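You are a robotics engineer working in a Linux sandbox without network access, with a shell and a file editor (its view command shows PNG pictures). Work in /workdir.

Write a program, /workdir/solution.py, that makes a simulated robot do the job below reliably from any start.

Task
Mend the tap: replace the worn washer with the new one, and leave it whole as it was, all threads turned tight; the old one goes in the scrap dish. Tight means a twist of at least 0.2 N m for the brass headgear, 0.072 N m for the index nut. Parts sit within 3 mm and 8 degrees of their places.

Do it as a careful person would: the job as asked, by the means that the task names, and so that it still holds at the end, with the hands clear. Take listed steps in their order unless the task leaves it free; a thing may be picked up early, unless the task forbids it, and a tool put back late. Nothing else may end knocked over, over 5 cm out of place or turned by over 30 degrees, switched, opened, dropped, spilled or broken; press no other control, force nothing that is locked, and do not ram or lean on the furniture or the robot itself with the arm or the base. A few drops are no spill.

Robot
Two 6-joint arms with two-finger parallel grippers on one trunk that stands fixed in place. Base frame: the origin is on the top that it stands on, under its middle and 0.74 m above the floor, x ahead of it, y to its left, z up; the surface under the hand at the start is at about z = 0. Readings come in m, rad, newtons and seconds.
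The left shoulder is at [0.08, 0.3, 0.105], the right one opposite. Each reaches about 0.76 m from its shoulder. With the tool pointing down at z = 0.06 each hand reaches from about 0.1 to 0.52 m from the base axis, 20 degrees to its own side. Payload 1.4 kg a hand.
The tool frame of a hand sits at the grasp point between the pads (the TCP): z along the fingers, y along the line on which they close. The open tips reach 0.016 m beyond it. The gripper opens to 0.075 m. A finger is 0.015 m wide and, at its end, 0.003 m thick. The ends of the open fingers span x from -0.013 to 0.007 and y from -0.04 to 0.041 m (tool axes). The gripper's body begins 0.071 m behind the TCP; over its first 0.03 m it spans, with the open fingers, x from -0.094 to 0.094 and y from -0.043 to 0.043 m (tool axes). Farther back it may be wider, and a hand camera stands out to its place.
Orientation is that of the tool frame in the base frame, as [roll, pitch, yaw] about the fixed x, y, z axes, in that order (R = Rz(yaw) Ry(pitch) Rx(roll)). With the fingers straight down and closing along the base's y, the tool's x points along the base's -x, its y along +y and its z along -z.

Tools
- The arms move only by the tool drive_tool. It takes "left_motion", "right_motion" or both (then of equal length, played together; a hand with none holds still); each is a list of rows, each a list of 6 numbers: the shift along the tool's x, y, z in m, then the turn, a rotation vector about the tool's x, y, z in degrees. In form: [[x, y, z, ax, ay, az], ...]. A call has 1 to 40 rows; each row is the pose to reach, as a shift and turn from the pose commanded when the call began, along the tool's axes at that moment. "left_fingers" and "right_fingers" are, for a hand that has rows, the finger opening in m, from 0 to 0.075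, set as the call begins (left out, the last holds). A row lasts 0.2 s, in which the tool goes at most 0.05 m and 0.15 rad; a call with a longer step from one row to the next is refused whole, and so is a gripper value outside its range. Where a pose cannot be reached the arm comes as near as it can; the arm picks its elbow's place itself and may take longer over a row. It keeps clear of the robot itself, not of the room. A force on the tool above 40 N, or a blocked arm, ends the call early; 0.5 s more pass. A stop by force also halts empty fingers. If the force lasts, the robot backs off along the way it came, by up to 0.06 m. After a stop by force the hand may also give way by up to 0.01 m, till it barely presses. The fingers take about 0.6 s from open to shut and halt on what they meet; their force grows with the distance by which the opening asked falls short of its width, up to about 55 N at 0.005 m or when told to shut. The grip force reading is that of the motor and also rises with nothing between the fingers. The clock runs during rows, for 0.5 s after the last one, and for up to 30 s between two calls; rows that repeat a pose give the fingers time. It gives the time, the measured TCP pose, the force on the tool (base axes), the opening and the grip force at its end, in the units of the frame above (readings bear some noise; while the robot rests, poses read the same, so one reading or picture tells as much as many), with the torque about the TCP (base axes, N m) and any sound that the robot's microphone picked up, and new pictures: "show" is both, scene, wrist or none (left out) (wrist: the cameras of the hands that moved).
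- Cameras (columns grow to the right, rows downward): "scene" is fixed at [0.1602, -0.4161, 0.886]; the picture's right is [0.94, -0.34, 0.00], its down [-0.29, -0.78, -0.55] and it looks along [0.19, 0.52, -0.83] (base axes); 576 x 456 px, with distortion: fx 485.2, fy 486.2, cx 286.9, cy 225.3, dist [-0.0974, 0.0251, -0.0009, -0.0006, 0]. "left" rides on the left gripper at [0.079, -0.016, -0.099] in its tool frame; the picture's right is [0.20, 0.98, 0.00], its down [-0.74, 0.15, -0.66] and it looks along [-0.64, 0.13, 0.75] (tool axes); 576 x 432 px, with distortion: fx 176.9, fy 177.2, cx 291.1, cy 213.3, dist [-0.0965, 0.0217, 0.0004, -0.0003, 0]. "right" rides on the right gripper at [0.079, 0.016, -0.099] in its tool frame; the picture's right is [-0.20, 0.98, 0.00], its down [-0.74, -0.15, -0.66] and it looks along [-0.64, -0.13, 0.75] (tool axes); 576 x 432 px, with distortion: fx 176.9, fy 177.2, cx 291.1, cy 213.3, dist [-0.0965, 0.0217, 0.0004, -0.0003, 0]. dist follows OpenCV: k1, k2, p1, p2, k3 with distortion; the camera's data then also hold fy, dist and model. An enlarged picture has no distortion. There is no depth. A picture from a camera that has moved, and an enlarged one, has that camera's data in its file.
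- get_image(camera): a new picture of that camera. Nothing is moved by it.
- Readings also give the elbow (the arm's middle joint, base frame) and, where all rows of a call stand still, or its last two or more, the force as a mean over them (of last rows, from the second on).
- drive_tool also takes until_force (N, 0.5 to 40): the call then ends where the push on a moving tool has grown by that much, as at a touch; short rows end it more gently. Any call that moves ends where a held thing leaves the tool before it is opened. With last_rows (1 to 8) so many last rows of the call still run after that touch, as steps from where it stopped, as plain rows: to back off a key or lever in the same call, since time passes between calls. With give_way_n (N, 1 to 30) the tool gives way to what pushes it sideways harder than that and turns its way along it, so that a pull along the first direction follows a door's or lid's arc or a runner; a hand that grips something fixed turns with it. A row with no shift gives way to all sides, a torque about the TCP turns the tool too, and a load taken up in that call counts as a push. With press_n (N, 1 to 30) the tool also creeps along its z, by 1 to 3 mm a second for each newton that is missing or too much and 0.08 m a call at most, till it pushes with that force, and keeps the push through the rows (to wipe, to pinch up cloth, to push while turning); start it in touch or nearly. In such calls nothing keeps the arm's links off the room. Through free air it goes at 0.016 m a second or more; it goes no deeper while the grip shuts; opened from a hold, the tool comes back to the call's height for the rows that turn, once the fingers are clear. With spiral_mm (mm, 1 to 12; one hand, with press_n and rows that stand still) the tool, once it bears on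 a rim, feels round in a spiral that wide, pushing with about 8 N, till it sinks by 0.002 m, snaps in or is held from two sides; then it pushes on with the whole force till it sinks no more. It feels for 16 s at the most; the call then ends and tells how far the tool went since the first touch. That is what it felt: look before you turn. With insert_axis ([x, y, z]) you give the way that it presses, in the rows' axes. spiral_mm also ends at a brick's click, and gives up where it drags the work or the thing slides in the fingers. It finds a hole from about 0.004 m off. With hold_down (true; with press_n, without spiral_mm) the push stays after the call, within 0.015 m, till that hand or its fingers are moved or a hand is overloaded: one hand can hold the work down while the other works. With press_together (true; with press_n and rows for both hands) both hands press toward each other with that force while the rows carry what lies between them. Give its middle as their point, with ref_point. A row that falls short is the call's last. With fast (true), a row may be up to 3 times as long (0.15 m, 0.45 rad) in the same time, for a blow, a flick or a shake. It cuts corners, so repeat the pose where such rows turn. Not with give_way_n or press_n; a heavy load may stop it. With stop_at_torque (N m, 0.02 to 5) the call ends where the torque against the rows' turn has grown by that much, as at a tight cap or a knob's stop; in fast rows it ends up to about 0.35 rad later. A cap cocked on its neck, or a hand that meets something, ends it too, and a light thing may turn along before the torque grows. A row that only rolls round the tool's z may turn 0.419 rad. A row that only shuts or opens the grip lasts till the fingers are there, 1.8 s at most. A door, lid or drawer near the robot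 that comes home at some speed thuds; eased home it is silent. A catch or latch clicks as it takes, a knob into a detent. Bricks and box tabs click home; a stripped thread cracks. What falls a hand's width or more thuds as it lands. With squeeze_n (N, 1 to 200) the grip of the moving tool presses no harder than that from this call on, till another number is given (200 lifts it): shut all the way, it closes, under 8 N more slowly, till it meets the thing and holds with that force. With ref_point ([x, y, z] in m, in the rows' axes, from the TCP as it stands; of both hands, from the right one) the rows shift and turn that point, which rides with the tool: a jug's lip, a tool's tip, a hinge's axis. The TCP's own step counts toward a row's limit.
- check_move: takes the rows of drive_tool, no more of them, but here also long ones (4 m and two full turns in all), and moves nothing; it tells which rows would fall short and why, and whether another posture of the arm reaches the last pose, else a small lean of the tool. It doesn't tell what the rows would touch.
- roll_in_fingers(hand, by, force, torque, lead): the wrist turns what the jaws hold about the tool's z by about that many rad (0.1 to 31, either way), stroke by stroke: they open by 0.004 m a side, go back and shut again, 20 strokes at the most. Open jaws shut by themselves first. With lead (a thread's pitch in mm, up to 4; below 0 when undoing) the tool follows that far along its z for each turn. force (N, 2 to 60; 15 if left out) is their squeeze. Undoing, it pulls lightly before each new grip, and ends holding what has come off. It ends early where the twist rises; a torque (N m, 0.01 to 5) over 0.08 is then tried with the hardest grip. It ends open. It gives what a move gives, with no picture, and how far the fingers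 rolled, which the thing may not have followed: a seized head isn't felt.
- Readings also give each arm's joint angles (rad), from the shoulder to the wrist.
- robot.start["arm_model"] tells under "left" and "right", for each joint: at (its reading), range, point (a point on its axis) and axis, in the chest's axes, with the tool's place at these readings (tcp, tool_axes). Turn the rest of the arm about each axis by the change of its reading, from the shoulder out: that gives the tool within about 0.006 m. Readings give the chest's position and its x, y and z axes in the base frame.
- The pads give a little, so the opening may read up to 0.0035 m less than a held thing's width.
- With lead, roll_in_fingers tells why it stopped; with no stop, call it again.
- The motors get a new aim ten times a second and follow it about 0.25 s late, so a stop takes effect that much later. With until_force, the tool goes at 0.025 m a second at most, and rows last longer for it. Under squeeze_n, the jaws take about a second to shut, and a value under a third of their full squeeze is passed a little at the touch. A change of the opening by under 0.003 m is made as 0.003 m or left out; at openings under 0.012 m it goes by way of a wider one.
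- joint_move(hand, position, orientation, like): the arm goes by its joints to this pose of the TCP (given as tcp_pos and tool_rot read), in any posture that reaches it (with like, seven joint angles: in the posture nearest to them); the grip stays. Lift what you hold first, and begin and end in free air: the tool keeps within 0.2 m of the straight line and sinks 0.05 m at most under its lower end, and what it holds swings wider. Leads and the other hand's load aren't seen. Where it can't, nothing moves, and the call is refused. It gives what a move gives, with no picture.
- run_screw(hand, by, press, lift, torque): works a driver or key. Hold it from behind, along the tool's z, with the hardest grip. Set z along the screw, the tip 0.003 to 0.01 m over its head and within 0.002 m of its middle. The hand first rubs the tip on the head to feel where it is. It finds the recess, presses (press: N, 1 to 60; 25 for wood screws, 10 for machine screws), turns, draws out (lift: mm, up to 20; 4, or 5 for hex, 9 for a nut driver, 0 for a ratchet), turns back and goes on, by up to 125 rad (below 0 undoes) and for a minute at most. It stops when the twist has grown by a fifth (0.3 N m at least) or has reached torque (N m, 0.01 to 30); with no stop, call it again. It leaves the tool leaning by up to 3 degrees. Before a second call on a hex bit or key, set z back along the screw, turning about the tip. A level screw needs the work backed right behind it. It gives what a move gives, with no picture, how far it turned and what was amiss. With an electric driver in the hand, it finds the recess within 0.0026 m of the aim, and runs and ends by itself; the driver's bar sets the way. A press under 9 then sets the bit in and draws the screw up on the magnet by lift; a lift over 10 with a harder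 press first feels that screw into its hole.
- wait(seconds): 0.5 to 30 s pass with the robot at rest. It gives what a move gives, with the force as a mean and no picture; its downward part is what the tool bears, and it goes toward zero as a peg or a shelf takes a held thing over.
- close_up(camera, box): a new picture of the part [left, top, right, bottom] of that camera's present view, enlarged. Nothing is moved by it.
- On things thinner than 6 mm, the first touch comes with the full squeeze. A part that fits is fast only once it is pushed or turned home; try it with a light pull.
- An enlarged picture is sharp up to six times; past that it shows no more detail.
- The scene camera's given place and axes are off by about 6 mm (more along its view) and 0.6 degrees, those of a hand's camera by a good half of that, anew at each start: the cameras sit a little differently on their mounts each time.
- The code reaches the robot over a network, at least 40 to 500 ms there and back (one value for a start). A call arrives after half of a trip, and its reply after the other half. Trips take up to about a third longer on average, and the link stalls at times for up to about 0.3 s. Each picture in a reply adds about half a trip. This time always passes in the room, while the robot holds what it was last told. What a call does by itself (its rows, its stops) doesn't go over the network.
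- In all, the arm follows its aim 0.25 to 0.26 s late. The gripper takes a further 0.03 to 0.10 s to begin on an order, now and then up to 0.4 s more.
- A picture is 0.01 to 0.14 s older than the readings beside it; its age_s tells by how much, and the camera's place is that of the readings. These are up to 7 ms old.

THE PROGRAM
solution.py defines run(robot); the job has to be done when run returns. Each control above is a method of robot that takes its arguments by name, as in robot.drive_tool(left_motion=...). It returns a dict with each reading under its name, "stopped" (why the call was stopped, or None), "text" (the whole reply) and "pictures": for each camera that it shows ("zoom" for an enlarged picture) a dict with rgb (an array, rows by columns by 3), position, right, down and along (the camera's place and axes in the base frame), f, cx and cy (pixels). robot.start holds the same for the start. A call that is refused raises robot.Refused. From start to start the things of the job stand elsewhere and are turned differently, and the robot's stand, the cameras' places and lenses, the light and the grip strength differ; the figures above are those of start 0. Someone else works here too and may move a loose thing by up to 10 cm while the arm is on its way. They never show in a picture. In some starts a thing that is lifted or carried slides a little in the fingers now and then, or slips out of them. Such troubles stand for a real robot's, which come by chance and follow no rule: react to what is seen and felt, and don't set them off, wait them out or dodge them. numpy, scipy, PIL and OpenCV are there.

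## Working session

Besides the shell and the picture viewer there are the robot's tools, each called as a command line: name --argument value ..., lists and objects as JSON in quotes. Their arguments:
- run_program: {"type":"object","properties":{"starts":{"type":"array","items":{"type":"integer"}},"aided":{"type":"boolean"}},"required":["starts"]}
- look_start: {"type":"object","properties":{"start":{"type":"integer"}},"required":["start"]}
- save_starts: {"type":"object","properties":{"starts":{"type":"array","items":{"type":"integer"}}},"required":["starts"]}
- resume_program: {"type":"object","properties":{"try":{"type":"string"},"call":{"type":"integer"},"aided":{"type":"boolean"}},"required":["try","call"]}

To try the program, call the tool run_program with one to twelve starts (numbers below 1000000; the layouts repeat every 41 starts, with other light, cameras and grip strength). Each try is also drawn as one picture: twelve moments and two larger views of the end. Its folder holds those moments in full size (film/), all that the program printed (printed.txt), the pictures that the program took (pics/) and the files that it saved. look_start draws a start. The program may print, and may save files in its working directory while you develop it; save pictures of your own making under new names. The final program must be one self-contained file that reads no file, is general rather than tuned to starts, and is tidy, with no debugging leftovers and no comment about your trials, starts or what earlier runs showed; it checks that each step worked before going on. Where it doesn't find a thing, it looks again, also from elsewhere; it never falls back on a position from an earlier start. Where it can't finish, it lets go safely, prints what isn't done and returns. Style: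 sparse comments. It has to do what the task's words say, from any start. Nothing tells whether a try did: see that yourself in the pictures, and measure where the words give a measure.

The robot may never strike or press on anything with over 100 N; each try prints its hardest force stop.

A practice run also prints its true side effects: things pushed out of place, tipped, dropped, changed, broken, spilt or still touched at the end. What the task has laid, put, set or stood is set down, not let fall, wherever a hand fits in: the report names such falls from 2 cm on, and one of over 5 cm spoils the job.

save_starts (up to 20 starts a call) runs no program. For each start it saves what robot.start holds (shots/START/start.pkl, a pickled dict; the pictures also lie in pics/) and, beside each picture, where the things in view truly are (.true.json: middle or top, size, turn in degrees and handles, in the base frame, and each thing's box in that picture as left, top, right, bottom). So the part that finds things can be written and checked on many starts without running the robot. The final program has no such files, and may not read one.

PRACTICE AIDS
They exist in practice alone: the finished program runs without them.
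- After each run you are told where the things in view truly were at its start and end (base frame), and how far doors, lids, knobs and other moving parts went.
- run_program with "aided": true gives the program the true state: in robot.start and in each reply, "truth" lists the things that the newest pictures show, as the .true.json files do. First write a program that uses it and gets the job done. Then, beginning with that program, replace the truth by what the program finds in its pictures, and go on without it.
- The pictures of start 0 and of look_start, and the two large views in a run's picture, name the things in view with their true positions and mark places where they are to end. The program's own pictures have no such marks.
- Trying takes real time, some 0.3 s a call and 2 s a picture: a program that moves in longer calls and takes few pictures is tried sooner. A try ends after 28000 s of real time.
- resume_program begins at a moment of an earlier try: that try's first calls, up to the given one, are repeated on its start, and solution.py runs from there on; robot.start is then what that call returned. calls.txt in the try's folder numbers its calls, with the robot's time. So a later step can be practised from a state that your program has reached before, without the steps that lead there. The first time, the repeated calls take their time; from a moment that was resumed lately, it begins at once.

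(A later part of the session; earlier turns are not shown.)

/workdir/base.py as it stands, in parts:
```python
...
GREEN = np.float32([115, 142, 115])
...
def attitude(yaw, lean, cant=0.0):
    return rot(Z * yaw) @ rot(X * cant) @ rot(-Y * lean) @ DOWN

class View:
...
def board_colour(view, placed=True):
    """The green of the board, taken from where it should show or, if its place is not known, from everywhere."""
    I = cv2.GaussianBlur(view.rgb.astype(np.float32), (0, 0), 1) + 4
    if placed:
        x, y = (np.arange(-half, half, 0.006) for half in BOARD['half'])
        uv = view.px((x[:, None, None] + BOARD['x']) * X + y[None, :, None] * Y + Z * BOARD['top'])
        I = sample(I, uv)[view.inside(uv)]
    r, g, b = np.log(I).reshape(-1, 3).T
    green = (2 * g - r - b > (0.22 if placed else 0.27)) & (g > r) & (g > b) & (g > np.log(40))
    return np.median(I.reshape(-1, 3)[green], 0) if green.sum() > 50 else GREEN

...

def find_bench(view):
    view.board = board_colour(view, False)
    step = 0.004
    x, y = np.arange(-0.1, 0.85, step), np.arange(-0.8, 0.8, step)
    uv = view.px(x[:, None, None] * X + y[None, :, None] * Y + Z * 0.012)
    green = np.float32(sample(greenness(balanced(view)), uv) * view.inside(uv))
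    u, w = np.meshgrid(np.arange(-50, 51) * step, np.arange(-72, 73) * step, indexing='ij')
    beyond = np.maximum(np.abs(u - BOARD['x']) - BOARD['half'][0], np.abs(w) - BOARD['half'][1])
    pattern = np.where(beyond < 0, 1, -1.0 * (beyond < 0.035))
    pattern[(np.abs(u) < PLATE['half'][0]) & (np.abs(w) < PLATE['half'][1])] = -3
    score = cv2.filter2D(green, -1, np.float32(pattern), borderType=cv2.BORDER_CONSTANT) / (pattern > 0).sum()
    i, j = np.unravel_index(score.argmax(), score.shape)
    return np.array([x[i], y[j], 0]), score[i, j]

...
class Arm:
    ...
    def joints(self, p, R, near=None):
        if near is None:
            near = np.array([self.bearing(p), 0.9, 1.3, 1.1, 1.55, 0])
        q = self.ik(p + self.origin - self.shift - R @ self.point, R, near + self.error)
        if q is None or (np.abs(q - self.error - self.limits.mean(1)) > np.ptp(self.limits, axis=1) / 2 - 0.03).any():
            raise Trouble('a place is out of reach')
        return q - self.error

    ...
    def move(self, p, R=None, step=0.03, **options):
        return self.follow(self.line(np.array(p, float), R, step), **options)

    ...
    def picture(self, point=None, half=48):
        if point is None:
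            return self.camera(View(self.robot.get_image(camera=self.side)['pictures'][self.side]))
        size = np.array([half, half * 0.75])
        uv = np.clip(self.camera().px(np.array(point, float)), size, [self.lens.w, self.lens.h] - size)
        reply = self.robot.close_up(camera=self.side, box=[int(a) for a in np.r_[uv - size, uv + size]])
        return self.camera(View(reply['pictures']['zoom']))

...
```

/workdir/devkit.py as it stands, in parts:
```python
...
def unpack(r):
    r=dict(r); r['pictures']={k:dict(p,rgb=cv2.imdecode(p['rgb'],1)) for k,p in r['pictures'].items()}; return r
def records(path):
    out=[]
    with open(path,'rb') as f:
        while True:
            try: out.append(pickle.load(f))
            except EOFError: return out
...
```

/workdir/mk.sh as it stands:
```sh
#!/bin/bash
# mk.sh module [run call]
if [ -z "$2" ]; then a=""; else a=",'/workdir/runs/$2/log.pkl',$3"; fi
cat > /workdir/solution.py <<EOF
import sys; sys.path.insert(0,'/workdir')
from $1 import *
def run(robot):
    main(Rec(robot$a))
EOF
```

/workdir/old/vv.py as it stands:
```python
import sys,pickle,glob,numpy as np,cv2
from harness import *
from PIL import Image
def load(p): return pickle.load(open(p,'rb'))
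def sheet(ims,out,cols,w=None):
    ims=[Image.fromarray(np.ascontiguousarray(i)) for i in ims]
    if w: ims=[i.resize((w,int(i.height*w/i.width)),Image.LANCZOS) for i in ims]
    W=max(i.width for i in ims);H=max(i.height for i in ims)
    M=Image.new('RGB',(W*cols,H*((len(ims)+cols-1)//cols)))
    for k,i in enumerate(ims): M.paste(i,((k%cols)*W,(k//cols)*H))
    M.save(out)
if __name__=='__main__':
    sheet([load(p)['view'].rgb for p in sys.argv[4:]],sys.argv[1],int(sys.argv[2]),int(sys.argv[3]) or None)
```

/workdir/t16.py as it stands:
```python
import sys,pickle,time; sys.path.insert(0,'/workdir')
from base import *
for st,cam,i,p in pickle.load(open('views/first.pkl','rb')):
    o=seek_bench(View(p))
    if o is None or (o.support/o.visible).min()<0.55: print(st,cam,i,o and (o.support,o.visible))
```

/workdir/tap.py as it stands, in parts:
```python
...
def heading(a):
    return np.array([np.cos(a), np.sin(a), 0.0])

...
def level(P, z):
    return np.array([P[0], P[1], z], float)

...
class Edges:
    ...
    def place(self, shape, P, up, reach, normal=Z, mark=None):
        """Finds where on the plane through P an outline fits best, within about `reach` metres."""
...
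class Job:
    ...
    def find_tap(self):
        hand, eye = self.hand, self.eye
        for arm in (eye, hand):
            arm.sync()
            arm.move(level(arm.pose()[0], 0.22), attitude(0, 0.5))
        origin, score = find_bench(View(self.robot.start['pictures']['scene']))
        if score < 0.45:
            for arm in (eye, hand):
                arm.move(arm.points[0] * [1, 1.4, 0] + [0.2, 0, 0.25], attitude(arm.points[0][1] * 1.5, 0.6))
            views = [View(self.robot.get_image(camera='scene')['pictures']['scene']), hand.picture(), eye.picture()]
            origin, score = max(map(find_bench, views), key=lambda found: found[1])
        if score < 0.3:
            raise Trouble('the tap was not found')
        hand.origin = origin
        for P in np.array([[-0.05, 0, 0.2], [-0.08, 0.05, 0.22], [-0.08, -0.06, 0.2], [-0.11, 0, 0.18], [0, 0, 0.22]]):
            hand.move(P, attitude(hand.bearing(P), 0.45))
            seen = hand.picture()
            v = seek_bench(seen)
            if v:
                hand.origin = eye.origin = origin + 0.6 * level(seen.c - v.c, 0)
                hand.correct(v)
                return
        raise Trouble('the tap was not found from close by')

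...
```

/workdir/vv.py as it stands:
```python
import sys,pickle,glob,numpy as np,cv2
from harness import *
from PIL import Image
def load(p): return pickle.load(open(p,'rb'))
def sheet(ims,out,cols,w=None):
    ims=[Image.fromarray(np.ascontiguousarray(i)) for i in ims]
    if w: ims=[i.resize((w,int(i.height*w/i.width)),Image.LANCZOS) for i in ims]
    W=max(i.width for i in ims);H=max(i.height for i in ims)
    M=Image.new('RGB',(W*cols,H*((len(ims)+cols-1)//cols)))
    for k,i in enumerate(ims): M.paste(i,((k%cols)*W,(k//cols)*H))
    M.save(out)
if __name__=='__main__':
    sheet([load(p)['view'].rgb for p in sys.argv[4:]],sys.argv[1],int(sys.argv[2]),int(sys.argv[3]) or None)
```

run_program --starts '[20,21,22,23,24,25,26]'

```text
start 20: the program ran to its end; ended at 696 s after 317 calls; force stops 0; side effects: none; picture: runs/040_start20/film.png
truly, at the start (base frame, m): brass headgear middle [0.325, 0.2, 0.1], turned -90.0 degrees; chrome shroud middle [0.325, 0.2, 0.086], turned -90.0 degrees; cross handle middle [0.325, 0.2, 0.121], turned -90.0 degrees; marker ring middle [0.325, 0.2, 0.129], turned -90.0 degrees; index nut middle [0.325, 0.2, 0.139], turned -90.0 degrees; tap scrap top [0.325, 0.375, 0.013], turned -90.0 degrees; red shorts middle [0.362, -0.195, 0.033], its own corners (two of the hem, then the upper outer ends) [[0.313, -0.184, 0.001], [0.319, -0.302, 0.001], [0.428, -0.314, 0.004], [0.454, -0.166, 0.003]], the middle of its top edge [0.383, -0.271, 0.001], 18% lying open; scrap dish middle [0.325, 0.375, 0.02], turned -90.0 degrees; spare tap body middle [0.308, 0.2, 0.039], turned -90.0 degrees; tap mending board middle [0.295, 0.2, 0.005], turned -90.0 degrees; tap leaflet middle [0.6, 0.228, 0.133],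 turned -86.0 degrees; tea towel middle [0.672, -0.161, 0.191], its own corners [[0.806, -0.15, 0.088], [0.561, -0.15, 0.066], [0.543, -0.172, 0.082], [0.783, -0.166, 0.065]], 10% lying open; teal t-shirt middle [0.369, 0.625, 0.035], its own corners (two of the hem, then the upper outer ends) [[0.288, 0.63, 0.002], [0.364, 0.648, 0.001], [0.385, 0.527, 0.001], [0.308, 0.698, 0.003]], the middle of its top edge [0.461, 0.572, 0.002], 17% lying open; tea towel middle [0.734, -0.159, -0.104], its own corners [[0.877, -0.149, -0.205], [0.611, -0.146, -0.229], [0.592, -0.165, -0.205], [0.863, -0.168, -0.225]], 10% lying open
truly, at the end (base frame, m): brass headgear middle [0.325, 0.2, 0.1], turned -67.0 degrees; chrome shroud middle [0.325, 0.201, 0.086], turned -66.0 degrees; cross handle middle [0.324, 0.2, 0.121], turned -115.0 degrees; marker ring middle [0.325, 0.2, 0.129], turned -115.0 degrees; index nut middle [0.325, 0.2, 0.139], turned -142.0 degrees; worn washer middle [0.323, 0.374, 0.033], turned -56.0 degrees; tap scrap top [0.325, 0.375, 0.013], turned -90.0 degrees; spare tap body middle [0.308, 0.2, 0.039], turned -90.0 degrees; tap mending board middle [0.295, 0.2, 0.005], turned -90.0 degrees; scrap dish middle [0.325, 0.375, 0.02], turned -90.0 degrees; red shorts middle [0.362, -0.195, 0.033], its own corners (two of the hem, then the upper outer ends) [[0.313, -0.184, 0.001], [0.319, -0.302, 0.001], [0.428, -0.314, 0.004], [0.454, -0.166, 0.003]], the middle of its top edge [0.383, -0.271, 0.001], 18% lying open; tap leaflet middle [0.6, 0.228, 0.133], turned -86.0 degrees; tea towel middle [0.672, -0.161, 0.191], its own corners [[0.806, -0.15, 0.088], [0.561, -0.15, 0.066], [0.543, -0.172, 0.082], [0.783, -0.166, 0.065]], 10% lying open

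start 21: the program ran to its end; ended at 564 s after 290 calls; force stops 0; side effects: none; picture: runs/040_start21/film.png
truly, at the start (base frame, m): new washer middle [0.299, 0.02, 0.029], turned 32.0 degrees; brass headgear middle [0.375, 0.2, 0.1], turned -90.0 degrees; chrome shroud middle [0.375, 0.2, 0.086], turned -90.0 degrees; cross handle middle [0.375, 0.2, 0.121], turned -90.0 degrees; marker ring middle [0.375, 0.2, 0.129], turned -90.0 degrees; index nut middle [0.375, 0.2, 0.139], turned -90.0 degrees; tap scrap top [0.375, 0.375, 0.013], turned -90.0 degrees; red shorts middle [0.412, -0.195, 0.033], its own corners (two of the hem, then the upper outer ends) [[0.363, -0.184, 0.001], [0.369, -0.302, 0.001], [0.478, -0.314, 0.004], [0.504, -0.166, 0.003]], the middle of its top edge [0.433, -0.271, 0.001], 18% lying open; spare tap body middle [0.358, 0.2, 0.039], turned -90.0 degrees; scrap dish middle [0.375, 0.375, 0.02], turned -90.0 degrees; tap mending board middle [0.345, 0.2, 0.005], turned -90.0 degrees; tap leaflet middle [0.645, 0.179, 0.133], turned -88.0 degrees; teal t-shirt middle [0.419, 0.625, 0.035], its own corners (two of the hem, then the upper outer ends) [[0.338, 0.63, 0.002], [0.414, 0.648, 0.001], [0.435, 0.527, 0.001], [0.358, 0.698, 0.003]], the middle of its top edge [0.511, 0.572, 0.002], 17% lying open; tea towel middle [0.722, -0.161, 0.191], its own corners [[0.856, -0.15, 0.088], [0.611, -0.15, 0.066], [0.593, -0.172, 0.082], [0.833, -0.166, 0.065]], 10% lying open
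truly, at the end (base frame, m): brass headgear middle [0.375, 0.2, 0.1], turned -66.0 degrees; chrome shroud middle [0.375, 0.2, 0.086], turned -66.0 degrees; cross handle middle [0.375, 0.2, 0.121], turned -90.0 degrees; marker ring middle [0.375, 0.2, 0.129], turned -90.0 degrees; index nut middle [0.375, 0.2, 0.139], turned -127.0 degrees; worn washer middle [0.373, 0.377, 0.033], turned -59.0 degrees; tap scrap top [0.375, 0.375, 0.013], turned -90.0 degrees; spare tap body middle [0.358, 0.2, 0.039], turned -90.0 degrees; tap mending board middle [0.345, 0.2, 0.005], turned -90.0 degrees; scrap dish middle [0.375, 0.375, 0.02], turned -90.0 degrees; tap leaflet middle [0.645, 0.179, 0.133], turned -88.0 degrees; red shorts middle [0.412, -0.195, 0.033], its own corners (two of the hem, then the upper outer ends) [[0.363, -0.184, 0.001], [0.369, -0.302, 0.001], [0.478, -0.314, 0.004], [0.504, -0.166, 0.003]], the middle of its top edge [0.433, -0.271, 0.001], 18% lying open; tea towel middle [0.722, -0.161, 0.191], its own corners [[0.856, -0.15, 0.088], [0.611, -0.15, 0.066], [0.593, -0.172, 0.082], [0.833, -0.166, 0.065]], 10% lying open

start 22: the program ran to its end; ended at 15 s after 10 calls; force stops 0; side effects: none; picture: runs/040_start22/film.png
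truly, at the start (base frame, m): new washer middle [0.415, 0.017, 0.029], turned -9.0 degrees; brass headgear middle [0.325, 0.1, 0.1], turned -90.0 degrees; chrome shroud middle [0.325, 0.1, 0.086], turned -90.0 degrees; cross handle middle [0.325, 0.1, 0.121], turned -90.0 degrees; marker ring middle [0.325, 0.1, 0.129], turned -90.0 degrees; index nut middle [0.325, 0.1, 0.139], turned -90.0 degrees; tap scrap top [0.325, 0.275, 0.013], turned -90.0 degrees; red shorts middle [0.362, -0.295, 0.033], its own corners (two of the hem, then the upper outer ends) [[0.313, -0.284, 0.001], [0.319, -0.402, 0.001], [0.428, -0.414, 0.004], [0.454, -0.266, 0.003]], the middle of its top edge [0.383, -0.371, 0.001], 18% lying open; scrap dish middle [0.325, 0.275, 0.02], turned -90.0 degrees; spare tap body middle [0.308, 0.1, 0.039], turned -90.0 degrees; tap mending board middle [0.295, 0.1, 0.005], turned -90.0 degrees; teal t-shirt middle [0.369, 0.525, 0.035], its own corners (two of the hem, then the upper outer ends) [[0.288, 0.53, 0.002], [0.364, 0.548, 0.001], [0.385, 0.427, 0.001], [0.308, 0.598, 0.003]], the middle of its top edge [0.461, 0.472, 0.002], 17% lying open; tea towel middle [0.674, -0.258, 0.191], its own corners [[0.811, -0.25, 0.087], [0.562, -0.246, 0.065], [0.54, -0.271, 0.082], [0.787, -0.263, 0.064]], 10% lying open; tap leaflet middle [0.603, 0.06, 0.133], turned -94.0 degrees; tea towel middle [0.736, -0.257, -0.104], its own corners [[0.882, -0.246, -0.207], [0.611, -0.242, -0.229], [0.592, -0.263, -0.205], [0.867, -0.266, -0.225]], 9% lying open
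truly, at the end (base frame, m): new washer middle [0.415, 0.017, 0.029], turned -9.0 degrees; brass headgear middle [0.325, 0.1, 0.1], turned -90.0 degrees; chrome shroud middle [0.325, 0.1, 0.086], turned -90.0 degrees; cross handle middle [0.325, 0.1, 0.121], turned -90.0 degrees; marker ring middle [0.325, 0.1, 0.129], turned -90.0 degrees; index nut middle [0.325, 0.1, 0.139], turned -90.0 degrees; tap scrap top [0.325, 0.275, 0.013], turned -90.0 degrees; teal t-shirt middle [0.369, 0.525, 0.035], its own corners (two of the hem, then the upper outer ends) [[0.288, 0.53, 0.002], [0.364, 0.548, 0.001], [0.385, 0.427, 0.001], [0.308, 0.598, 0.003]], the middle of its top edge [0.461, 0.472, 0.002], 17% lying open; scrap dish middle [0.325, 0.275, 0.02], turned -90.0 degrees; red shorts middle [0.362, -0.295, 0.033], its own corners (two of the hem, then the upper outer ends) [[0.313, -0.284, 0.001], [0.319, -0.402, 0.001], [0.428, -0.414, 0.004], [0.454, -0.266, 0.003]], the middle of its top edge [0.383, -0.371, 0.001], 18% lying open; spare tap body middle [0.308, 0.1, 0.039], turned -90.0 degrees; tap mending board middle [0.295, 0.1, 0.005], turned -90.0 degrees
Stopped, as the tap was not found. Not done: take the top off the tap; put the worn washer in the scrap dish; fit the new washer; screw the top back in; tighten both threads

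start 23: the program ran to its end; ended at 650 s after 332 calls; force stops 0; side effects: none; picture: runs/040_start23/film.png
truly, at the start (base frame, m): new washer middle [0.299, -0.129, 0.029], turned -52.0 degrees; brass headgear middle [0.375, 0.1, 0.1], turned -90.0 degrees; chrome shroud middle [0.375, 0.1, 0.086], turned -90.0 degrees; cross handle middle [0.375, 0.1, 0.121], turned -90.0 degrees; marker ring middle [0.375, 0.1, 0.129], turned -90.0 degrees; index nut middle [0.375, 0.1, 0.139], turned -90.0 degrees; tap scrap top [0.375, 0.275, 0.013], turned -90.0 degrees; red shorts middle [0.411, -0.294, 0.033], its own corners (two of the hem, then the upper outer ends) [[0.363, -0.284, 0.001], [0.369, -0.402, 0.001], [0.478, -0.414, 0.005], [0.504, -0.266, 0.003]], the middle of its top edge [0.433, -0.371, 0.001], 18% lying open; scrap dish middle [0.375, 0.275, 0.02], turned -90.0 degrees; spare tap body middle [0.358, 0.1, 0.039], turned -90.0 degrees; tap mending board middle [0.345, 0.1, 0.005], turned -90.0 degrees; teal t-shirt middle [0.419, 0.525, 0.035], its own corners (two of the hem, then the upper outer ends) [[0.338, 0.53, 0.002], [0.414, 0.548, 0.001], [0.435, 0.427, 0.001], [0.358, 0.598, 0.003]], the middle of its top edge [0.511, 0.472, 0.002], 17% lying open; tap leaflet middle [0.671, 0.154, 0.133], turned -84.0 degrees; tea towel middle [0.725, -0.259, 0.191], its own corners [[0.86, -0.25, 0.087], [0.612, -0.247, 0.066], [0.592, -0.272, 0.081], [0.839, -0.264, 0.064]], 10% lying open
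truly, at the end (base frame, m): brass headgear middle [0.375, 0.1, 0.1], turned -65.0 degrees; chrome shroud middle [0.375, 0.1, 0.086], turned -62.0 degrees; cross handle middle [0.375, 0.1, 0.121], turned -89.0 degrees; marker ring middle [0.375, 0.1, 0.129], turned -89.0 degrees; index nut middle [0.375, 0.1, 0.139], turned -106.0 degrees; worn washer middle [0.374, 0.274, 0.033], turned -62.0 degrees; tap scrap top [0.375, 0.275, 0.013], turned -90.0 degrees; spare tap body middle [0.358, 0.1, 0.039], turned -90.0 degrees; tap mending board middle [0.345, 0.1, 0.005], turned -90.0 degrees; red shorts middle [0.411, -0.295, 0.033], its own corners (two of the hem, then the upper outer ends) [[0.363, -0.284, 0.001], [0.369, -0.402, 0.001], [0.478, -0.414, 0.004], [0.504, -0.266, 0.003]], the middle of its top edge [0.433, -0.371, 0.001], 18% lying open; scrap dish middle [0.375, 0.275, 0.02], turned -90.0 degrees; tap leaflet middle [0.671, 0.154, 0.133], turned -84.0 degrees; tea towel middle [0.725, -0.259, 0.191], its own corners [[0.86, -0.25, 0.087], [0.612, -0.247, 0.066], [0.592, -0.272, 0.081], [0.839, -0.264, 0.064]], 10% lying open

start 24: the program ran to its end; ended at 613 s after 328 calls; force stops 0; side effects: none; picture: runs/040_start24/film.png
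truly, at the start (base frame, m): new washer middle [0.405, -0.132, 0.029], turned 13.0 degrees; chrome shroud middle [0.375, 0.1, 0.086], turned -90.0 degrees; cross handle middle [0.375, 0.1, 0.121], turned -90.0 degrees; marker ring middle [0.375, 0.1, 0.129], turned -90.0 degrees; index nut middle [0.375, 0.1, 0.139], turned -90.0 degrees; tap scrap top [0.375, 0.275, 0.013], turned -90.0 degrees; red shorts middle [0.411, -0.294, 0.033], its own corners (two of the hem, then the upper outer ends) [[0.363, -0.284, 0.001], [0.369, -0.402, 0.001], [0.478, -0.414, 0.005], [0.504, -0.266, 0.003]], the middle of its top edge [0.433, -0.371, 0.001], 18% lying open; scrap dish middle [0.375, 0.275, 0.02], turned -90.0 degrees; spare tap body middle [0.358, 0.1, 0.039], turned -90.0 degrees; tap mending board middle [0.345, 0.1, 0.005], turned -90.0 degrees; teal t-shirt middle [0.419, 0.525, 0.035], its own corners (two of the hem, then the upper outer ends) [[0.338, 0.53, 0.002], [0.414, 0.548, 0.001], [0.435, 0.427, 0.001], [0.358, 0.598, 0.003]], the middle of its top edge [0.511, 0.472, 0.002], 17% lying open; tea towel middle [0.722, -0.261, 0.191], its own corners [[0.856, -0.25, 0.088], [0.611, -0.25, 0.066], [0.593, -0.272, 0.082], [0.833, -0.266, 0.065]], 10% lying open; tap leaflet middle [0.668, 0.068, 0.133], turned -92.0 degrees; tea towel middle [0.784, -0.259, -0.104], its own corners [[0.927, -0.249, -0.205], [0.661, -0.246, -0.229], [0.642, -0.265, -0.205], [0.913, -0.268, -0.225]], 10% lying open
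truly, at the end (base frame, m): brass headgear middle [0.375, 0.1, 0.1], turned -64.0 degrees; chrome shroud middle [0.375, 0.1, 0.086], turned -64.0 degrees; cross handle middle [0.375, 0.1, 0.121], turned -88.0 degrees; marker ring middle [0.375, 0.1, 0.129], turned -88.0 degrees; index nut middle [0.375, 0.1, 0.139], turned -104.0 degrees; worn washer middle [0.375, 0.275, 0.033], turned -61.0 degrees; tap scrap top [0.375, 0.275, 0.013], turned -90.0 degrees; spare tap body middle [0.358, 0.1, 0.039], turned -90.0 degrees; tap mending board middle [0.345, 0.1, 0.005], turned -90.0 degrees; red shorts middle [0.411, -0.294, 0.033], its own corners (two of the hem, then the upper outer ends) [[0.363, -0.284, 0.001], [0.369, -0.402, 0.001], [0.478, -0.414, 0.004], [0.504, -0.266, 0.003]], the middle of its top edge [0.433, -0.371, 0.001], 18% lying open; scrap dish middle [0.375, 0.275, 0.02], turned -90.0 degrees; tap leaflet middle [0.668, 0.068, 0.133], turned -92.0 degrees; tea towel middle [0.722, -0.261, 0.191], its own corners [[0.856, -0.25, 0.088], [0.611, -0.25, 0.066], [0.593, -0.272, 0.082], [0.833, -0.266, 0.065]], 10% lying open

start 25: the program ran to its end; ended at 684 s after 340 calls; force stops 0; side effects: none; picture: runs/040_start25/film.png
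truly, at the start (base frame, m): new washer middle [0.32, -0.121, 0.029], turned 57.0 degrees; chrome shroud middle [0.375, 0.1, 0.086], turned -90.0 degrees; cross handle middle [0.375, 0.1, 0.121], turned -90.0 degrees; marker ring middle [0.375, 0.1, 0.129], turned -90.0 degrees; index nut middle [0.375, 0.1, 0.139], turned -90.0 degrees; tap scrap top [0.375, 0.275, 0.013], turned -90.0 degrees; red shorts middle [0.411, -0.294, 0.033], its own corners (two of the hem, then the upper outer ends) [[0.363, -0.284, 0.001], [0.369, -0.402, 0.001], [0.478, -0.414, 0.005], [0.504, -0.266, 0.003]], the middle of its top edge [0.433, -0.371, 0.001], 18% lying open; scrap dish middle [0.375, 0.275, 0.02], turned -90.0 degrees; spare tap body middle [0.358, 0.1, 0.039], turned -90.0 degrees; tap mending board middle [0.345, 0.1, 0.005], turned -90.0 degrees; teal t-shirt middle [0.419, 0.525, 0.035], its own corners (two of the hem, then the upper outer ends) [[0.338, 0.53, 0.002], [0.414, 0.548, 0.001], [0.435, 0.427, 0.001], [0.358, 0.598, 0.003]], the middle of its top edge [0.511, 0.472, 0.002], 17% lying open; tea towel middle [0.722, -0.261, 0.191], its own corners [[0.856, -0.25, 0.088], [0.611, -0.25, 0.066], [0.593, -0.272, 0.082], [0.833, -0.266, 0.065]], 10% lying open; tap leaflet middle [0.661, 0.062, 0.133], turned -83.0 degrees; tea towel middle [0.784, -0.259, -0.104], its own corners [[0.927, -0.249, -0.205], [0.661, -0.246, -0.229], [0.642, -0.265, -0.205], [0.913, -0.268, -0.225]], 10% lying open
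truly, at the end (base frame, m): brass headgear middle [0.375, 0.1, 0.1], turned -66.0 degrees; chrome shroud middle [0.375, 0.1, 0.086], turned -66.0 degrees; cross handle middle [0.375, 0.1, 0.121], turned -89.0 degrees; marker ring middle [0.375, 0.1, 0.129], turned -89.0 degrees; index nut middle [0.375, 0.1, 0.139], turned -109.0 degrees; worn washer middle [0.378, 0.274, 0.033], turned -61.0 degrees; tap scrap top [0.375, 0.275, 0.013], turned -90.0 degrees; spare tap body middle [0.358, 0.1, 0.039], turned -90.0 degrees; tap mending board middle [0.345, 0.1, 0.005], turned -90.0 degrees; red shorts middle [0.411, -0.294, 0.033], its own corners (two of the hem, then the upper outer ends) [[0.363, -0.284, 0.001], [0.369, -0.402, 0.001], [0.478, -0.414, 0.004], [0.504, -0.266, 0.003]], the middle of its top edge [0.433, -0.371, 0.001], 18% lying open; scrap dish middle [0.375, 0.275, 0.02], turned -90.0 degrees; tap leaflet middle [0.661, 0.062, 0.133], turned -83.0 degrees; tea towel middle [0.722, -0.261, 0.191], its own corners [[0.856, -0.25, 0.088], [0.611, -0.25, 0.066], [0.593, -0.272, 0.082], [0.833, -0.266, 0.065]], 10% lying open

start 26: the program ran to its end; ended at 632 s after 337 calls; force stops 0; side effects: none; picture: runs/040_start26/film.png
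truly, at the start (base frame, m): new washer middle [0.418, -0.135, 0.029], turned 81.0 degrees; brass headgear middle [0.375, 0.1, 0.1], turned -90.0 degrees; chrome shroud middle [0.375, 0.1, 0.086], turned -90.0 degrees; cross handle middle [0.375, 0.1, 0.121], turned -90.0 degrees; marker ring middle [0.375, 0.1, 0.129], turned -90.0 degrees; index nut middle [0.375, 0.1, 0.139], turned -90.0 degrees; tap scrap top [0.375, 0.275, 0.013], turned -90.0 degrees; red shorts middle [0.411, -0.294, 0.033], its own corners (two of the hem, then the upper outer ends) [[0.363, -0.284, 0.001], [0.369, -0.402, 0.001], [0.478, -0.414, 0.005], [0.504, -0.266, 0.003]], the middle of its top edge [0.433, -0.371, 0.001], 18% lying open; scrap dish middle [0.375, 0.275, 0.02], turned -90.0 degrees; spare tap body middle [0.358, 0.1, 0.039], turned -90.0 degrees; tap mending board middle [0.345, 0.1, 0.005], turned -90.0 degrees; teal t-shirt middle [0.419, 0.525, 0.035], its own corners (two of the hem, then the upper outer ends) [[0.338, 0.53, 0.002], [0.414, 0.548, 0.001], [0.435, 0.427, 0.001], [0.358, 0.598, 0.003]], the middle of its top edge [0.511, 0.472, 0.002], 17% lying open; tap leaflet middle [0.649, 0.159, 0.133], turned -90.0 degrees; tea towel middle [0.723, -0.259, 0.191], its own corners [[0.858, -0.25, 0.087], [0.612, -0.248, 0.066], [0.592, -0.273, 0.082], [0.836, -0.265, 0.065]], 10% lying open
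truly, at the end (base frame, m): brass headgear middle [0.375, 0.1, 0.1], turned -68.0 degrees; chrome shroud middle [0.376, 0.1, 0.086], turned -66.0 degrees; cross handle middle [0.375, 0.1, 0.121], turned -116.0 degrees; marker ring middle [0.375, 0.101, 0.129], turned -116.0 degrees; index nut middle [0.375, 0.1, 0.139], turned -126.0 degrees; worn washer middle [0.375, 0.274, 0.033], turned -61.0 degrees; tap scrap top [0.375, 0.275, 0.013], turned -90.0 degrees; spare tap body middle [0.358, 0.1, 0.039], turned -90.0 degrees; tap mending board middle [0.345, 0.1, 0.005], turned -90.0 degrees; scrap dish middle [0.375, 0.275, 0.02], turned -90.0 degrees; red shorts middle [0.411, -0.295, 0.033], its own corners (two of the hem, then the upper outer ends) [[0.363, -0.284, 0.001], [0.369, -0.402, 0.001], [0.478, -0.414, 0.004], [0.504, -0.266, 0.003]], the middle of its top edge [0.433, -0.371, 0.001], 18% lying open; tap leaflet middle [0.649, 0.159, 0.133], turned -90.0 degrees; tea towel middle [0.723, -0.259, 0.191], its own corners [[0.858, -0.25, 0.087], [0.612, -0.248, 0.066], [0.592, -0.273, 0.082], [0.836, -0.265, 0.065]], 10% lying open
```

```bash
cd /workdir; ls runs/040_start22/pics; cat runs/040_start22/calls.txt; python - <<'E'
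import glob,json,cv2
from vv import sheet
from base import *
ims=[]
for f in sorted(glob.glob('runs/040_start22/pics/*.png')):
    im=cv2.imread(f)[...,::-1].copy(); d=json.load(open(f[:-4]+'.json')); d['rgb']=im
    v=View(d); print(f,find_bench(v),v.board)
    if '000_left' not in f and '000_right' not in f: ims.append(im)
sheet(ims,'pics/sheet.png',2)
E
```

```text
000_left.json
000_left.png
000_right.json
000_right.png
000_scene.json
000_scene.png
009_scene.json
009_scene.png
010_left.json
010_left.png
011_right.json
011_right.png
1 0.8 s joint_move
2 3.3 s drive_tool
3 4.2 s joint_move
4 6.8 s drive_tool
5 9.9 s drive_tool
6 12.8 s drive_tool
7 13.0 s get_image
8 13.2 s get_image
9 13.5 s get_image
10 15.2 s drive_tool
runs/040_start22/pics/000_left.png (array([0.48, 0.36, 0.  ]), np.float64(0.10591149529808375)) [ 85.88 111.16  90.12]
runs/040_start22/pics/000_right.png (array([0.34, 0.09, 0.  ]), np.float64(0.21628249894650461)) [125.09 151.25 116.59]
runs/040_start22/pics/000_scene.png (array([0.48, 0.54, 0.  ]), np.float64(0.14397439625011088)) [ 85.63 136.27 116.72]
runs/040_start22/pics/009_scene.png (array([0.48, 0.54, 0.  ]), np.float64(0.12841145371273954)) [ 83.48 127.49 114.29]
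runs/040_start22/pics/010_left.png (array([0.46, 0.39, 0.  ]), np.float64(0.20268840586741482)) [ 85.12 133.66 109.5 ]
runs/040_start22/pics/011_right.png (array([ 0.75, -0.18,  0.  ]), np.float64(0.017602379868604173)) [129.61 170.27 121.01]
```

View /workdir/pics/sheet.png

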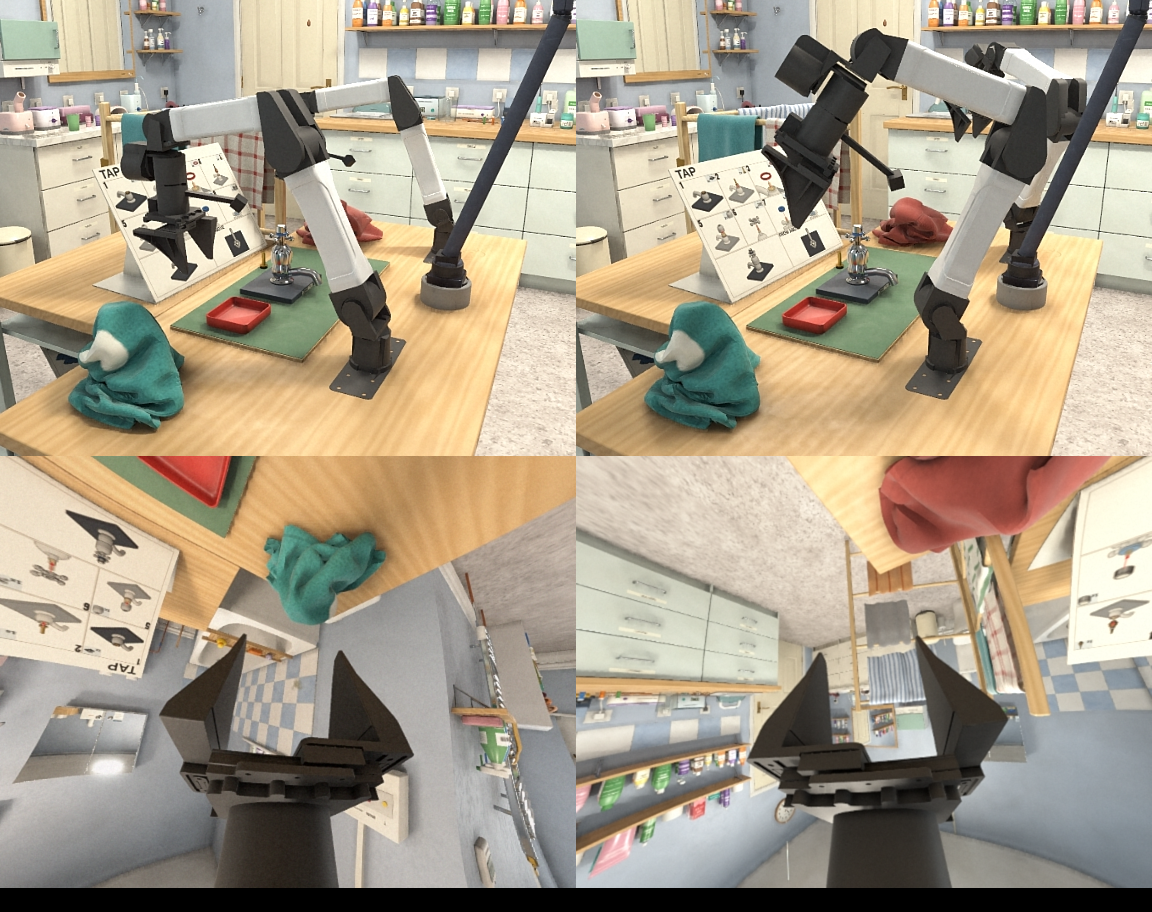

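```bash
cd /workdir && python - <<'E'
s=open('base.py').read()
def rep(a,b):
    global s
    assert s.count(a)==1,a
    s=s.replace(a,b)
rep("green = (2 * g - r - b > (0.22 if placed else 0.27)) & (g > r) & (g > b) & (g > np.log(40))",
    "green = (np.abs(2 * g - r - b - 0.44) < (0.22 if placed else 0.17)) & (np.abs(b - r) < 0.28) & (g > np.log(40))")
rep('''def find_bench(view):
    view.board = board_colour(view, False)
''','''def find_bench(view):
    """Where the green board with the plate on it shows best, and how well."""
    return max((match_bench(view, colour) for colour in (board_colour(view, False), GREEN)), key=lambda found: found[1])

def match_bench(view, colour):
    view.board = colour
''')
open('base.py','w').write(s)
s=open('tap.py').read()
a=s.index("        origin, score = find_bench(View(self.robot.start"); b=s.index("        if score < 0.3:")
s=s[:a]+'''        found = [find_bench(View(self.robot.start['pictures']['scene']))]
        for yaw in (0.45, -0.3, -0.8):
            if max(score for _, score in found) > 0.45:
                break
            for arm, a in [(eye, -yaw), (hand, yaw)]:
                arm.move(level(arm.points[0], 0.25) + heading(a) * 0.21, attitude(a, 0.55))
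            scene = View(self.robot.get_image(camera='scene')['pictures']['scene'])
            found += map(find_bench, [scene, hand.picture(), eye.picture()])
        origin, score = max(found, key=lambda place: place[1])
'''+s[b:]
rep("        if score < 0.3:","        if score < 0.25:")
open('tap.py','w').write(s)
E
python - <<'E'
import glob,json,cv2,pickle
from base import *
np.set_printoptions(precision=3,suppress=True)
O={20:(.325,.2),21:(.375,.2),22:(.325,.1),23:(.375,.1),24:(.375,.1),25:(.375,.1),26:(.375,.1)}
for st,o in O.items():
    f=f'runs/040_start{st}/pics/000_scene.png'
    d=json.load(open(f[:-4]+'.json')); d['rgb']=cv2.imread(f)[...,::-1].copy(); v=View(d); P,s=find_bench(v); print(st,(P[:2]-o)*1000,round(s,2),v.c, board_colour(v,False),round(match_bench(v,GREEN)[1],2))
R=[]
for st,(p,o) in sorted(pickle.load(open('views/scenes.pkl','rb')).items()):
    v=View(p); P,s=find_bench(v); R.append((np.linalg.norm(P-o)*1000,s,match_bench(v,GREEN)[1]))
print(np.percentile(R,[0,10,50,100],axis=0))
from devkit import *
class F: start=unpack(records('runs/039_start85/log.pkl')[0][2])
import tap
for side,sg in (('left',1),('right',-1)):
    A=Arm(F,side)
    for yaw in (0.45,-0.3,-0.8): print(side,A.joints(tap.level(A.points[0],0.25)+tap.heading(yaw*sg)*0.21,attitude(yaw*sg,0.55)))
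E
python t16.py; python t22.py | head -2; tail -32 runs/040_start26/calls.txt | tr '\n' ';'; ./mk.sh dev
```

```text
20 [ 3. 12.] 0.45 [-0.067  0.929  0.993] [108.921 129.055 104.177] 0.43
21 [-11.   0.] 0.67 [-0.236 -0.534  0.555] [114.163 128.255  97.38 ] 0.51
22 [-1. -8.] 0.36 [-0.172  1.064  0.466] [129.741 152.767 118.8  ] 0.33
23 [-7.  4.] 0.67 [-0.038 -0.415  0.856] [104.911 121.792  89.815] 0.48
24 [ 1. 12.] 0.34 [ 0.131 -0.557  0.761] [119.249 148.795 116.335] 0.34
25 [-3.  0.] 0.53 [ 0.077 -0.487  0.821] [116.843 139.707 109.644] 0.5
26 [-7. 12.] 0.46 [-0.279 -0.8    0.843] [121.868 147.612 113.663] 0.41
[[ 1.     0.494  0.323]
 [ 3.606  0.571  0.481]
 [12.042  0.647  0.587]
 [24.187  0.761  0.741]]
left [-0.4 -0.4  1.6  1.4  1.6  0. ]
left [ 0.3 -0.4  1.6  1.4  1.6  0. ]
left [ 0.8 -0.4  1.6  1.4  1.6  0. ]
right [-0.4 -0.4  1.6  1.4  1.6  0. ]
right [ 0.3 -0.4  1.6  1.4  1.6  0. ]
right [ 0.8 -0.4  1.6  1.4  1.6  0. ]
83 left 8 (array([ 61, 155]), array([115, 210]))
54 left 6 (array([ 94, 113]), array([120, 236]))
old 101 mean [ 0.11 -0.26] sd [0.52 0.71] pct [0.68 1.37 1.9  2.99]
new 101 mean [ 0.09 -0.11] sd [0.35 0.45] pct [0.38 0.94 1.43 1.69]
306 582.0 s drive_tool;307 584.4 s drive_tool;308 584.5 s get_image;309 584.6 s close_up;310 587.3 s drive_tool;311 587.4 s get_image;312 589.6 s drive_tool;313 590.8 s drive_tool;314 592.0 s drive_tool;315 593.2 s drive_tool;316 594.4 s drive_tool;317 594.4 s close_up;318 596.1 s drive_tool;319 599.5 s drive_tool;320 601.1 s drive_tool;321 604.9 s drive_tool;322 605.0 s close_up;323 606.9 s drive_tool;324 608.6 s drive_tool;325 608.7 s get_image;326 611.0 s drive_tool;327 612.6 s drive_tool;328 615.1 s drive_tool;329 616.7 s drive_tool;330 618.5 s drive_tool;331 620.2 s drive_tool;332 620.3 s get_image;333 620.4 s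 close_up;334 621.9 s drive_tool;335 623.9 s drive_tool;336 627.3 s drive_tool;337 631.5 s drive_tool;
```

run_program --starts '[20,22,26]' --aided true

```text
start 20: the program ran to its end; ended at 646 s after 290 calls; force stops 0; side effects: none; picture: runs/041_start20/film.png
truly, at the start (base frame, m): brass headgear middle [0.325, 0.2, 0.1], turned -90.0 degrees; chrome shroud middle [0.325, 0.2, 0.086], turned -90.0 degrees; cross handle middle [0.325, 0.2, 0.121], turned -90.0 degrees; marker ring middle [0.325, 0.2, 0.129], turned -90.0 degrees; index nut middle [0.325, 0.2, 0.139], turned -90.0 degrees; tap scrap top [0.325, 0.375, 0.013], turned -90.0 degrees; red shorts middle [0.362, -0.195, 0.033], its own corners (two of the hem, then the upper outer ends) [[0.313, -0.184, 0.001], [0.319, -0.302, 0.001], [0.428, -0.314, 0.004], [0.454, -0.166, 0.003]], the middle of its top edge [0.383, -0.271, 0.001], 18% lying open; scrap dish middle [0.325, 0.375, 0.02], turned -90.0 degrees; spare tap body middle [0.308, 0.2, 0.039], turned -90.0 degrees; tap mending board middle [0.295, 0.2, 0.005], turned -90.0 degrees; tap leaflet middle [0.6, 0.228, 0.133], turned -86.0 degrees; tea towel middle [0.672, -0.161, 0.191], its own corners [[0.806, -0.15, 0.088], [0.561, -0.15, 0.066], [0.543, -0.172, 0.082], [0.783, -0.166, 0.065]], 10% lying open; teal t-shirt middle [0.369, 0.625, 0.035], its own corners (two of the hem, then the upper outer ends) [[0.288, 0.63, 0.002], [0.364, 0.648, 0.001], [0.385, 0.527, 0.001], [0.308, 0.698, 0.003]], the middle of its top edge [0.461, 0.572, 0.002], 17% lying open; tea towel middle [0.734, -0.159, -0.104], its own corners [[0.877, -0.149, -0.205], [0.611, -0.146, -0.229], [0.592, -0.165, -0.205],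 [0.863, -0.168, -0.225]], 10% lying open
truly, at the end (base frame, m): brass headgear middle [0.325, 0.2, 0.1], turned -63.0 degrees; chrome shroud middle [0.326, 0.2, 0.086], turned -63.0 degrees; cross handle middle [0.325, 0.2, 0.121], turned -89.0 degrees; marker ring middle [0.325, 0.2, 0.129], turned -89.0 degrees; index nut middle [0.325, 0.2, 0.139], turned -116.0 degrees; worn washer middle [0.324, 0.375, 0.033], turned -53.0 degrees; tap scrap top [0.325, 0.375, 0.013], turned -90.0 degrees; spare tap body middle [0.308, 0.2, 0.039], turned -90.0 degrees; tap mending board middle [0.295, 0.2, 0.005], turned -90.0 degrees; scrap dish middle [0.325, 0.375, 0.02], turned -90.0 degrees; red shorts middle [0.362, -0.195, 0.033], its own corners (two of the hem, then the upper outer ends) [[0.313, -0.184, 0.001], [0.319, -0.302, 0.001], [0.428, -0.314, 0.004], [0.454, -0.166, 0.003]], the middle of its top edge [0.383, -0.271, 0.001], 18% lying open; tap leaflet middle [0.6, 0.228, 0.133], turned -86.0 degrees; tea towel middle [0.672, -0.161, 0.191], its own corners [[0.806, -0.15, 0.088], [0.561, -0.15, 0.066], [0.543, -0.172, 0.082], [0.783, -0.166, 0.065]], 10% lying open

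start 22: the program ran to its end; ended at 615 s after 294 calls; force stops 0; side effects: none; picture: runs/041_start22/film.png
truly, at the start (base frame, m): new washer middle [0.415, 0.017, 0.029], turned -9.0 degrees; brass headgear middle [0.325, 0.1, 0.1], turned -90.0 degrees; chrome shroud middle [0.325, 0.1, 0.086], turned -90.0 degrees; cross handle middle [0.325, 0.1, 0.121], turned -90.0 degrees; marker ring middle [0.325, 0.1, 0.129], turned -90.0 degrees; index nut middle [0.325, 0.1, 0.139], turned -90.0 degrees; tap scrap top [0.325, 0.275, 0.013], turned -90.0 degrees; red shorts middle [0.362, -0.295, 0.033], its own corners (two of the hem, then the upper outer ends) [[0.313, -0.284, 0.001], [0.319, -0.402, 0.001], [0.428, -0.414, 0.004], [0.454, -0.266, 0.003]], the middle of its top edge [0.383, -0.371, 0.001], 18% lying open; scrap dish middle [0.325, 0.275, 0.02], turned -90.0 degrees; spare tap body middle [0.308, 0.1, 0.039], turned -90.0 degrees; tap mending board middle [0.295, 0.1, 0.005], turned -90.0 degrees; teal t-shirt middle [0.369, 0.525, 0.035], its own corners (two of the hem, then the upper outer ends) [[0.288, 0.53, 0.002], [0.364, 0.548, 0.001], [0.385, 0.427, 0.001], [0.308, 0.598, 0.003]], the middle of its top edge [0.461, 0.472, 0.002], 17% lying open; tea towel middle [0.674, -0.258, 0.191], its own corners [[0.811, -0.25, 0.087], [0.562, -0.246, 0.065], [0.54, -0.271, 0.082], [0.787, -0.263, 0.064]], 10% lying open; tap leaflet middle [0.603, 0.06, 0.133], turned -94.0 degrees; tea towel middle [0.736, -0.257, -0.104], its own corners [[0.882, -0.246, -0.207], [0.611, -0.242, -0.229], [0.592, -0.263, -0.205], [0.867, -0.266, -0.225]], 9% lying open
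truly, at the end (base frame, m): brass headgear middle [0.325, 0.1, 0.1], turned -65.0 degrees; chrome shroud middle [0.324, 0.1, 0.086], turned -64.0 degrees; cross handle middle [0.325, 0.1, 0.121], turned -91.0 degrees; marker ring middle [0.325, 0.1, 0.129], turned -91.0 degrees; index nut middle [0.325, 0.1, 0.139], turned -120.0 degrees; worn washer middle [0.325, 0.274, 0.033], turned -59.0 degrees; tap scrap top [0.325, 0.275, 0.013], turned -90.0 degrees; spare tap body middle [0.308, 0.1, 0.039], turned -90.0 degrees; tap mending board middle [0.295, 0.1, 0.005], turned -90.0 degrees; red shorts middle [0.362, -0.295, 0.033], its own corners (two of the hem, then the upper outer ends) [[0.313, -0.284, 0.001], [0.319, -0.402, 0.001], [0.428, -0.414, 0.004], [0.454, -0.266, 0.003]], the middle of its top edge [0.383, -0.371, 0.001], 18% lying open; scrap dish middle [0.325, 0.275, 0.02], turned -90.0 degrees; tap leaflet middle [0.603, 0.06, 0.133], turned -94.0 degrees; tea towel middle [0.674, -0.258, 0.191], its own corners [[0.811, -0.25, 0.087], [0.562, -0.246, 0.065], [0.54, -0.271, 0.082], [0.787, -0.263, 0.064]], 10% lying open

start 26: the program ran to its end; ended at 592 s after 309 calls; force stops 0; side effects: none; picture: runs/041_start26/film.png
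truly, at the start (base frame, m): new washer middle [0.418, -0.135, 0.029], turned 81.0 degrees; brass headgear middle [0.375, 0.1, 0.1], turned -90.0 degrees; chrome shroud middle [0.375, 0.1, 0.086], turned -90.0 degrees; cross handle middle [0.375, 0.1, 0.121], turned -90.0 degrees; marker ring middle [0.375, 0.1, 0.129], turned -90.0 degrees; index nut middle [0.375, 0.1, 0.139], turned -90.0 degrees; tap scrap top [0.375, 0.275, 0.013], turned -90.0 degrees; red shorts middle [0.411, -0.294, 0.033], its own corners (two of the hem, then the upper outer ends) [[0.363, -0.284, 0.001], [0.369, -0.402, 0.001], [0.478, -0.414, 0.005], [0.504, -0.266, 0.003]], the middle of its top edge [0.433, -0.371, 0.001], 18% lying open; scrap dish middle [0.375, 0.275, 0.02], turned -90.0 degrees; spare tap body middle [0.358, 0.1, 0.039], turned -90.0 degrees; tap mending board middle [0.345, 0.1, 0.005], turned -90.0 degrees; teal t-shirt middle [0.419, 0.525, 0.035], its own corners (two of the hem, then the upper outer ends) [[0.338, 0.53, 0.002], [0.414, 0.548, 0.001], [0.435, 0.427, 0.001], [0.358, 0.598, 0.003]], the middle of its top edge [0.511, 0.472, 0.002], 17% lying open; tap leaflet middle [0.649, 0.159, 0.133], turned -90.0 degrees; tea towel middle [0.723, -0.259, 0.191], its own corners [[0.858, -0.25, 0.087], [0.612, -0.248, 0.066], [0.592, -0.273, 0.082], [0.836, -0.265, 0.065]], 10% lying open
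truly, at the end (base frame, m): brass headgear middle [0.375, 0.1, 0.1], turned -65.0 degrees; chrome shroud middle [0.375, 0.1, 0.086], turned -66.0 degrees; cross handle middle [0.375, 0.1, 0.121], turned -88.0 degrees; marker ring middle [0.375, 0.1, 0.129], turned -88.0 degrees; index nut middle [0.375, 0.1, 0.139], turned -100.0 degrees; worn washer middle [0.374, 0.273, 0.033], turned -62.0 degrees; tap scrap top [0.375, 0.275, 0.013], turned -90.0 degrees; spare tap body middle [0.358, 0.1, 0.039], turned -90.0 degrees; tap mending board middle [0.345, 0.1, 0.005], turned -90.0 degrees; scrap dish middle [0.375, 0.275, 0.02], turned -90.0 degrees; red shorts middle [0.411, -0.295, 0.033], its own corners (two of the hem, then the upper outer ends) [[0.363, -0.284, 0.001], [0.369, -0.402, 0.001], [0.478, -0.414, 0.004], [0.504, -0.266, 0.003]], the middle of its top edge [0.433, -0.371, 0.001], 18% lying open; tap leaflet middle [0.649, 0.159, 0.133], turned -90.0 degrees; tea towel middle [0.723, -0.259, 0.191], its own corners [[0.858, -0.25, 0.087], [0.612, -0.248, 0.066], [0.592, -0.273, 0.082], [0.836, -0.265, 0.065]], 10% lying open
```

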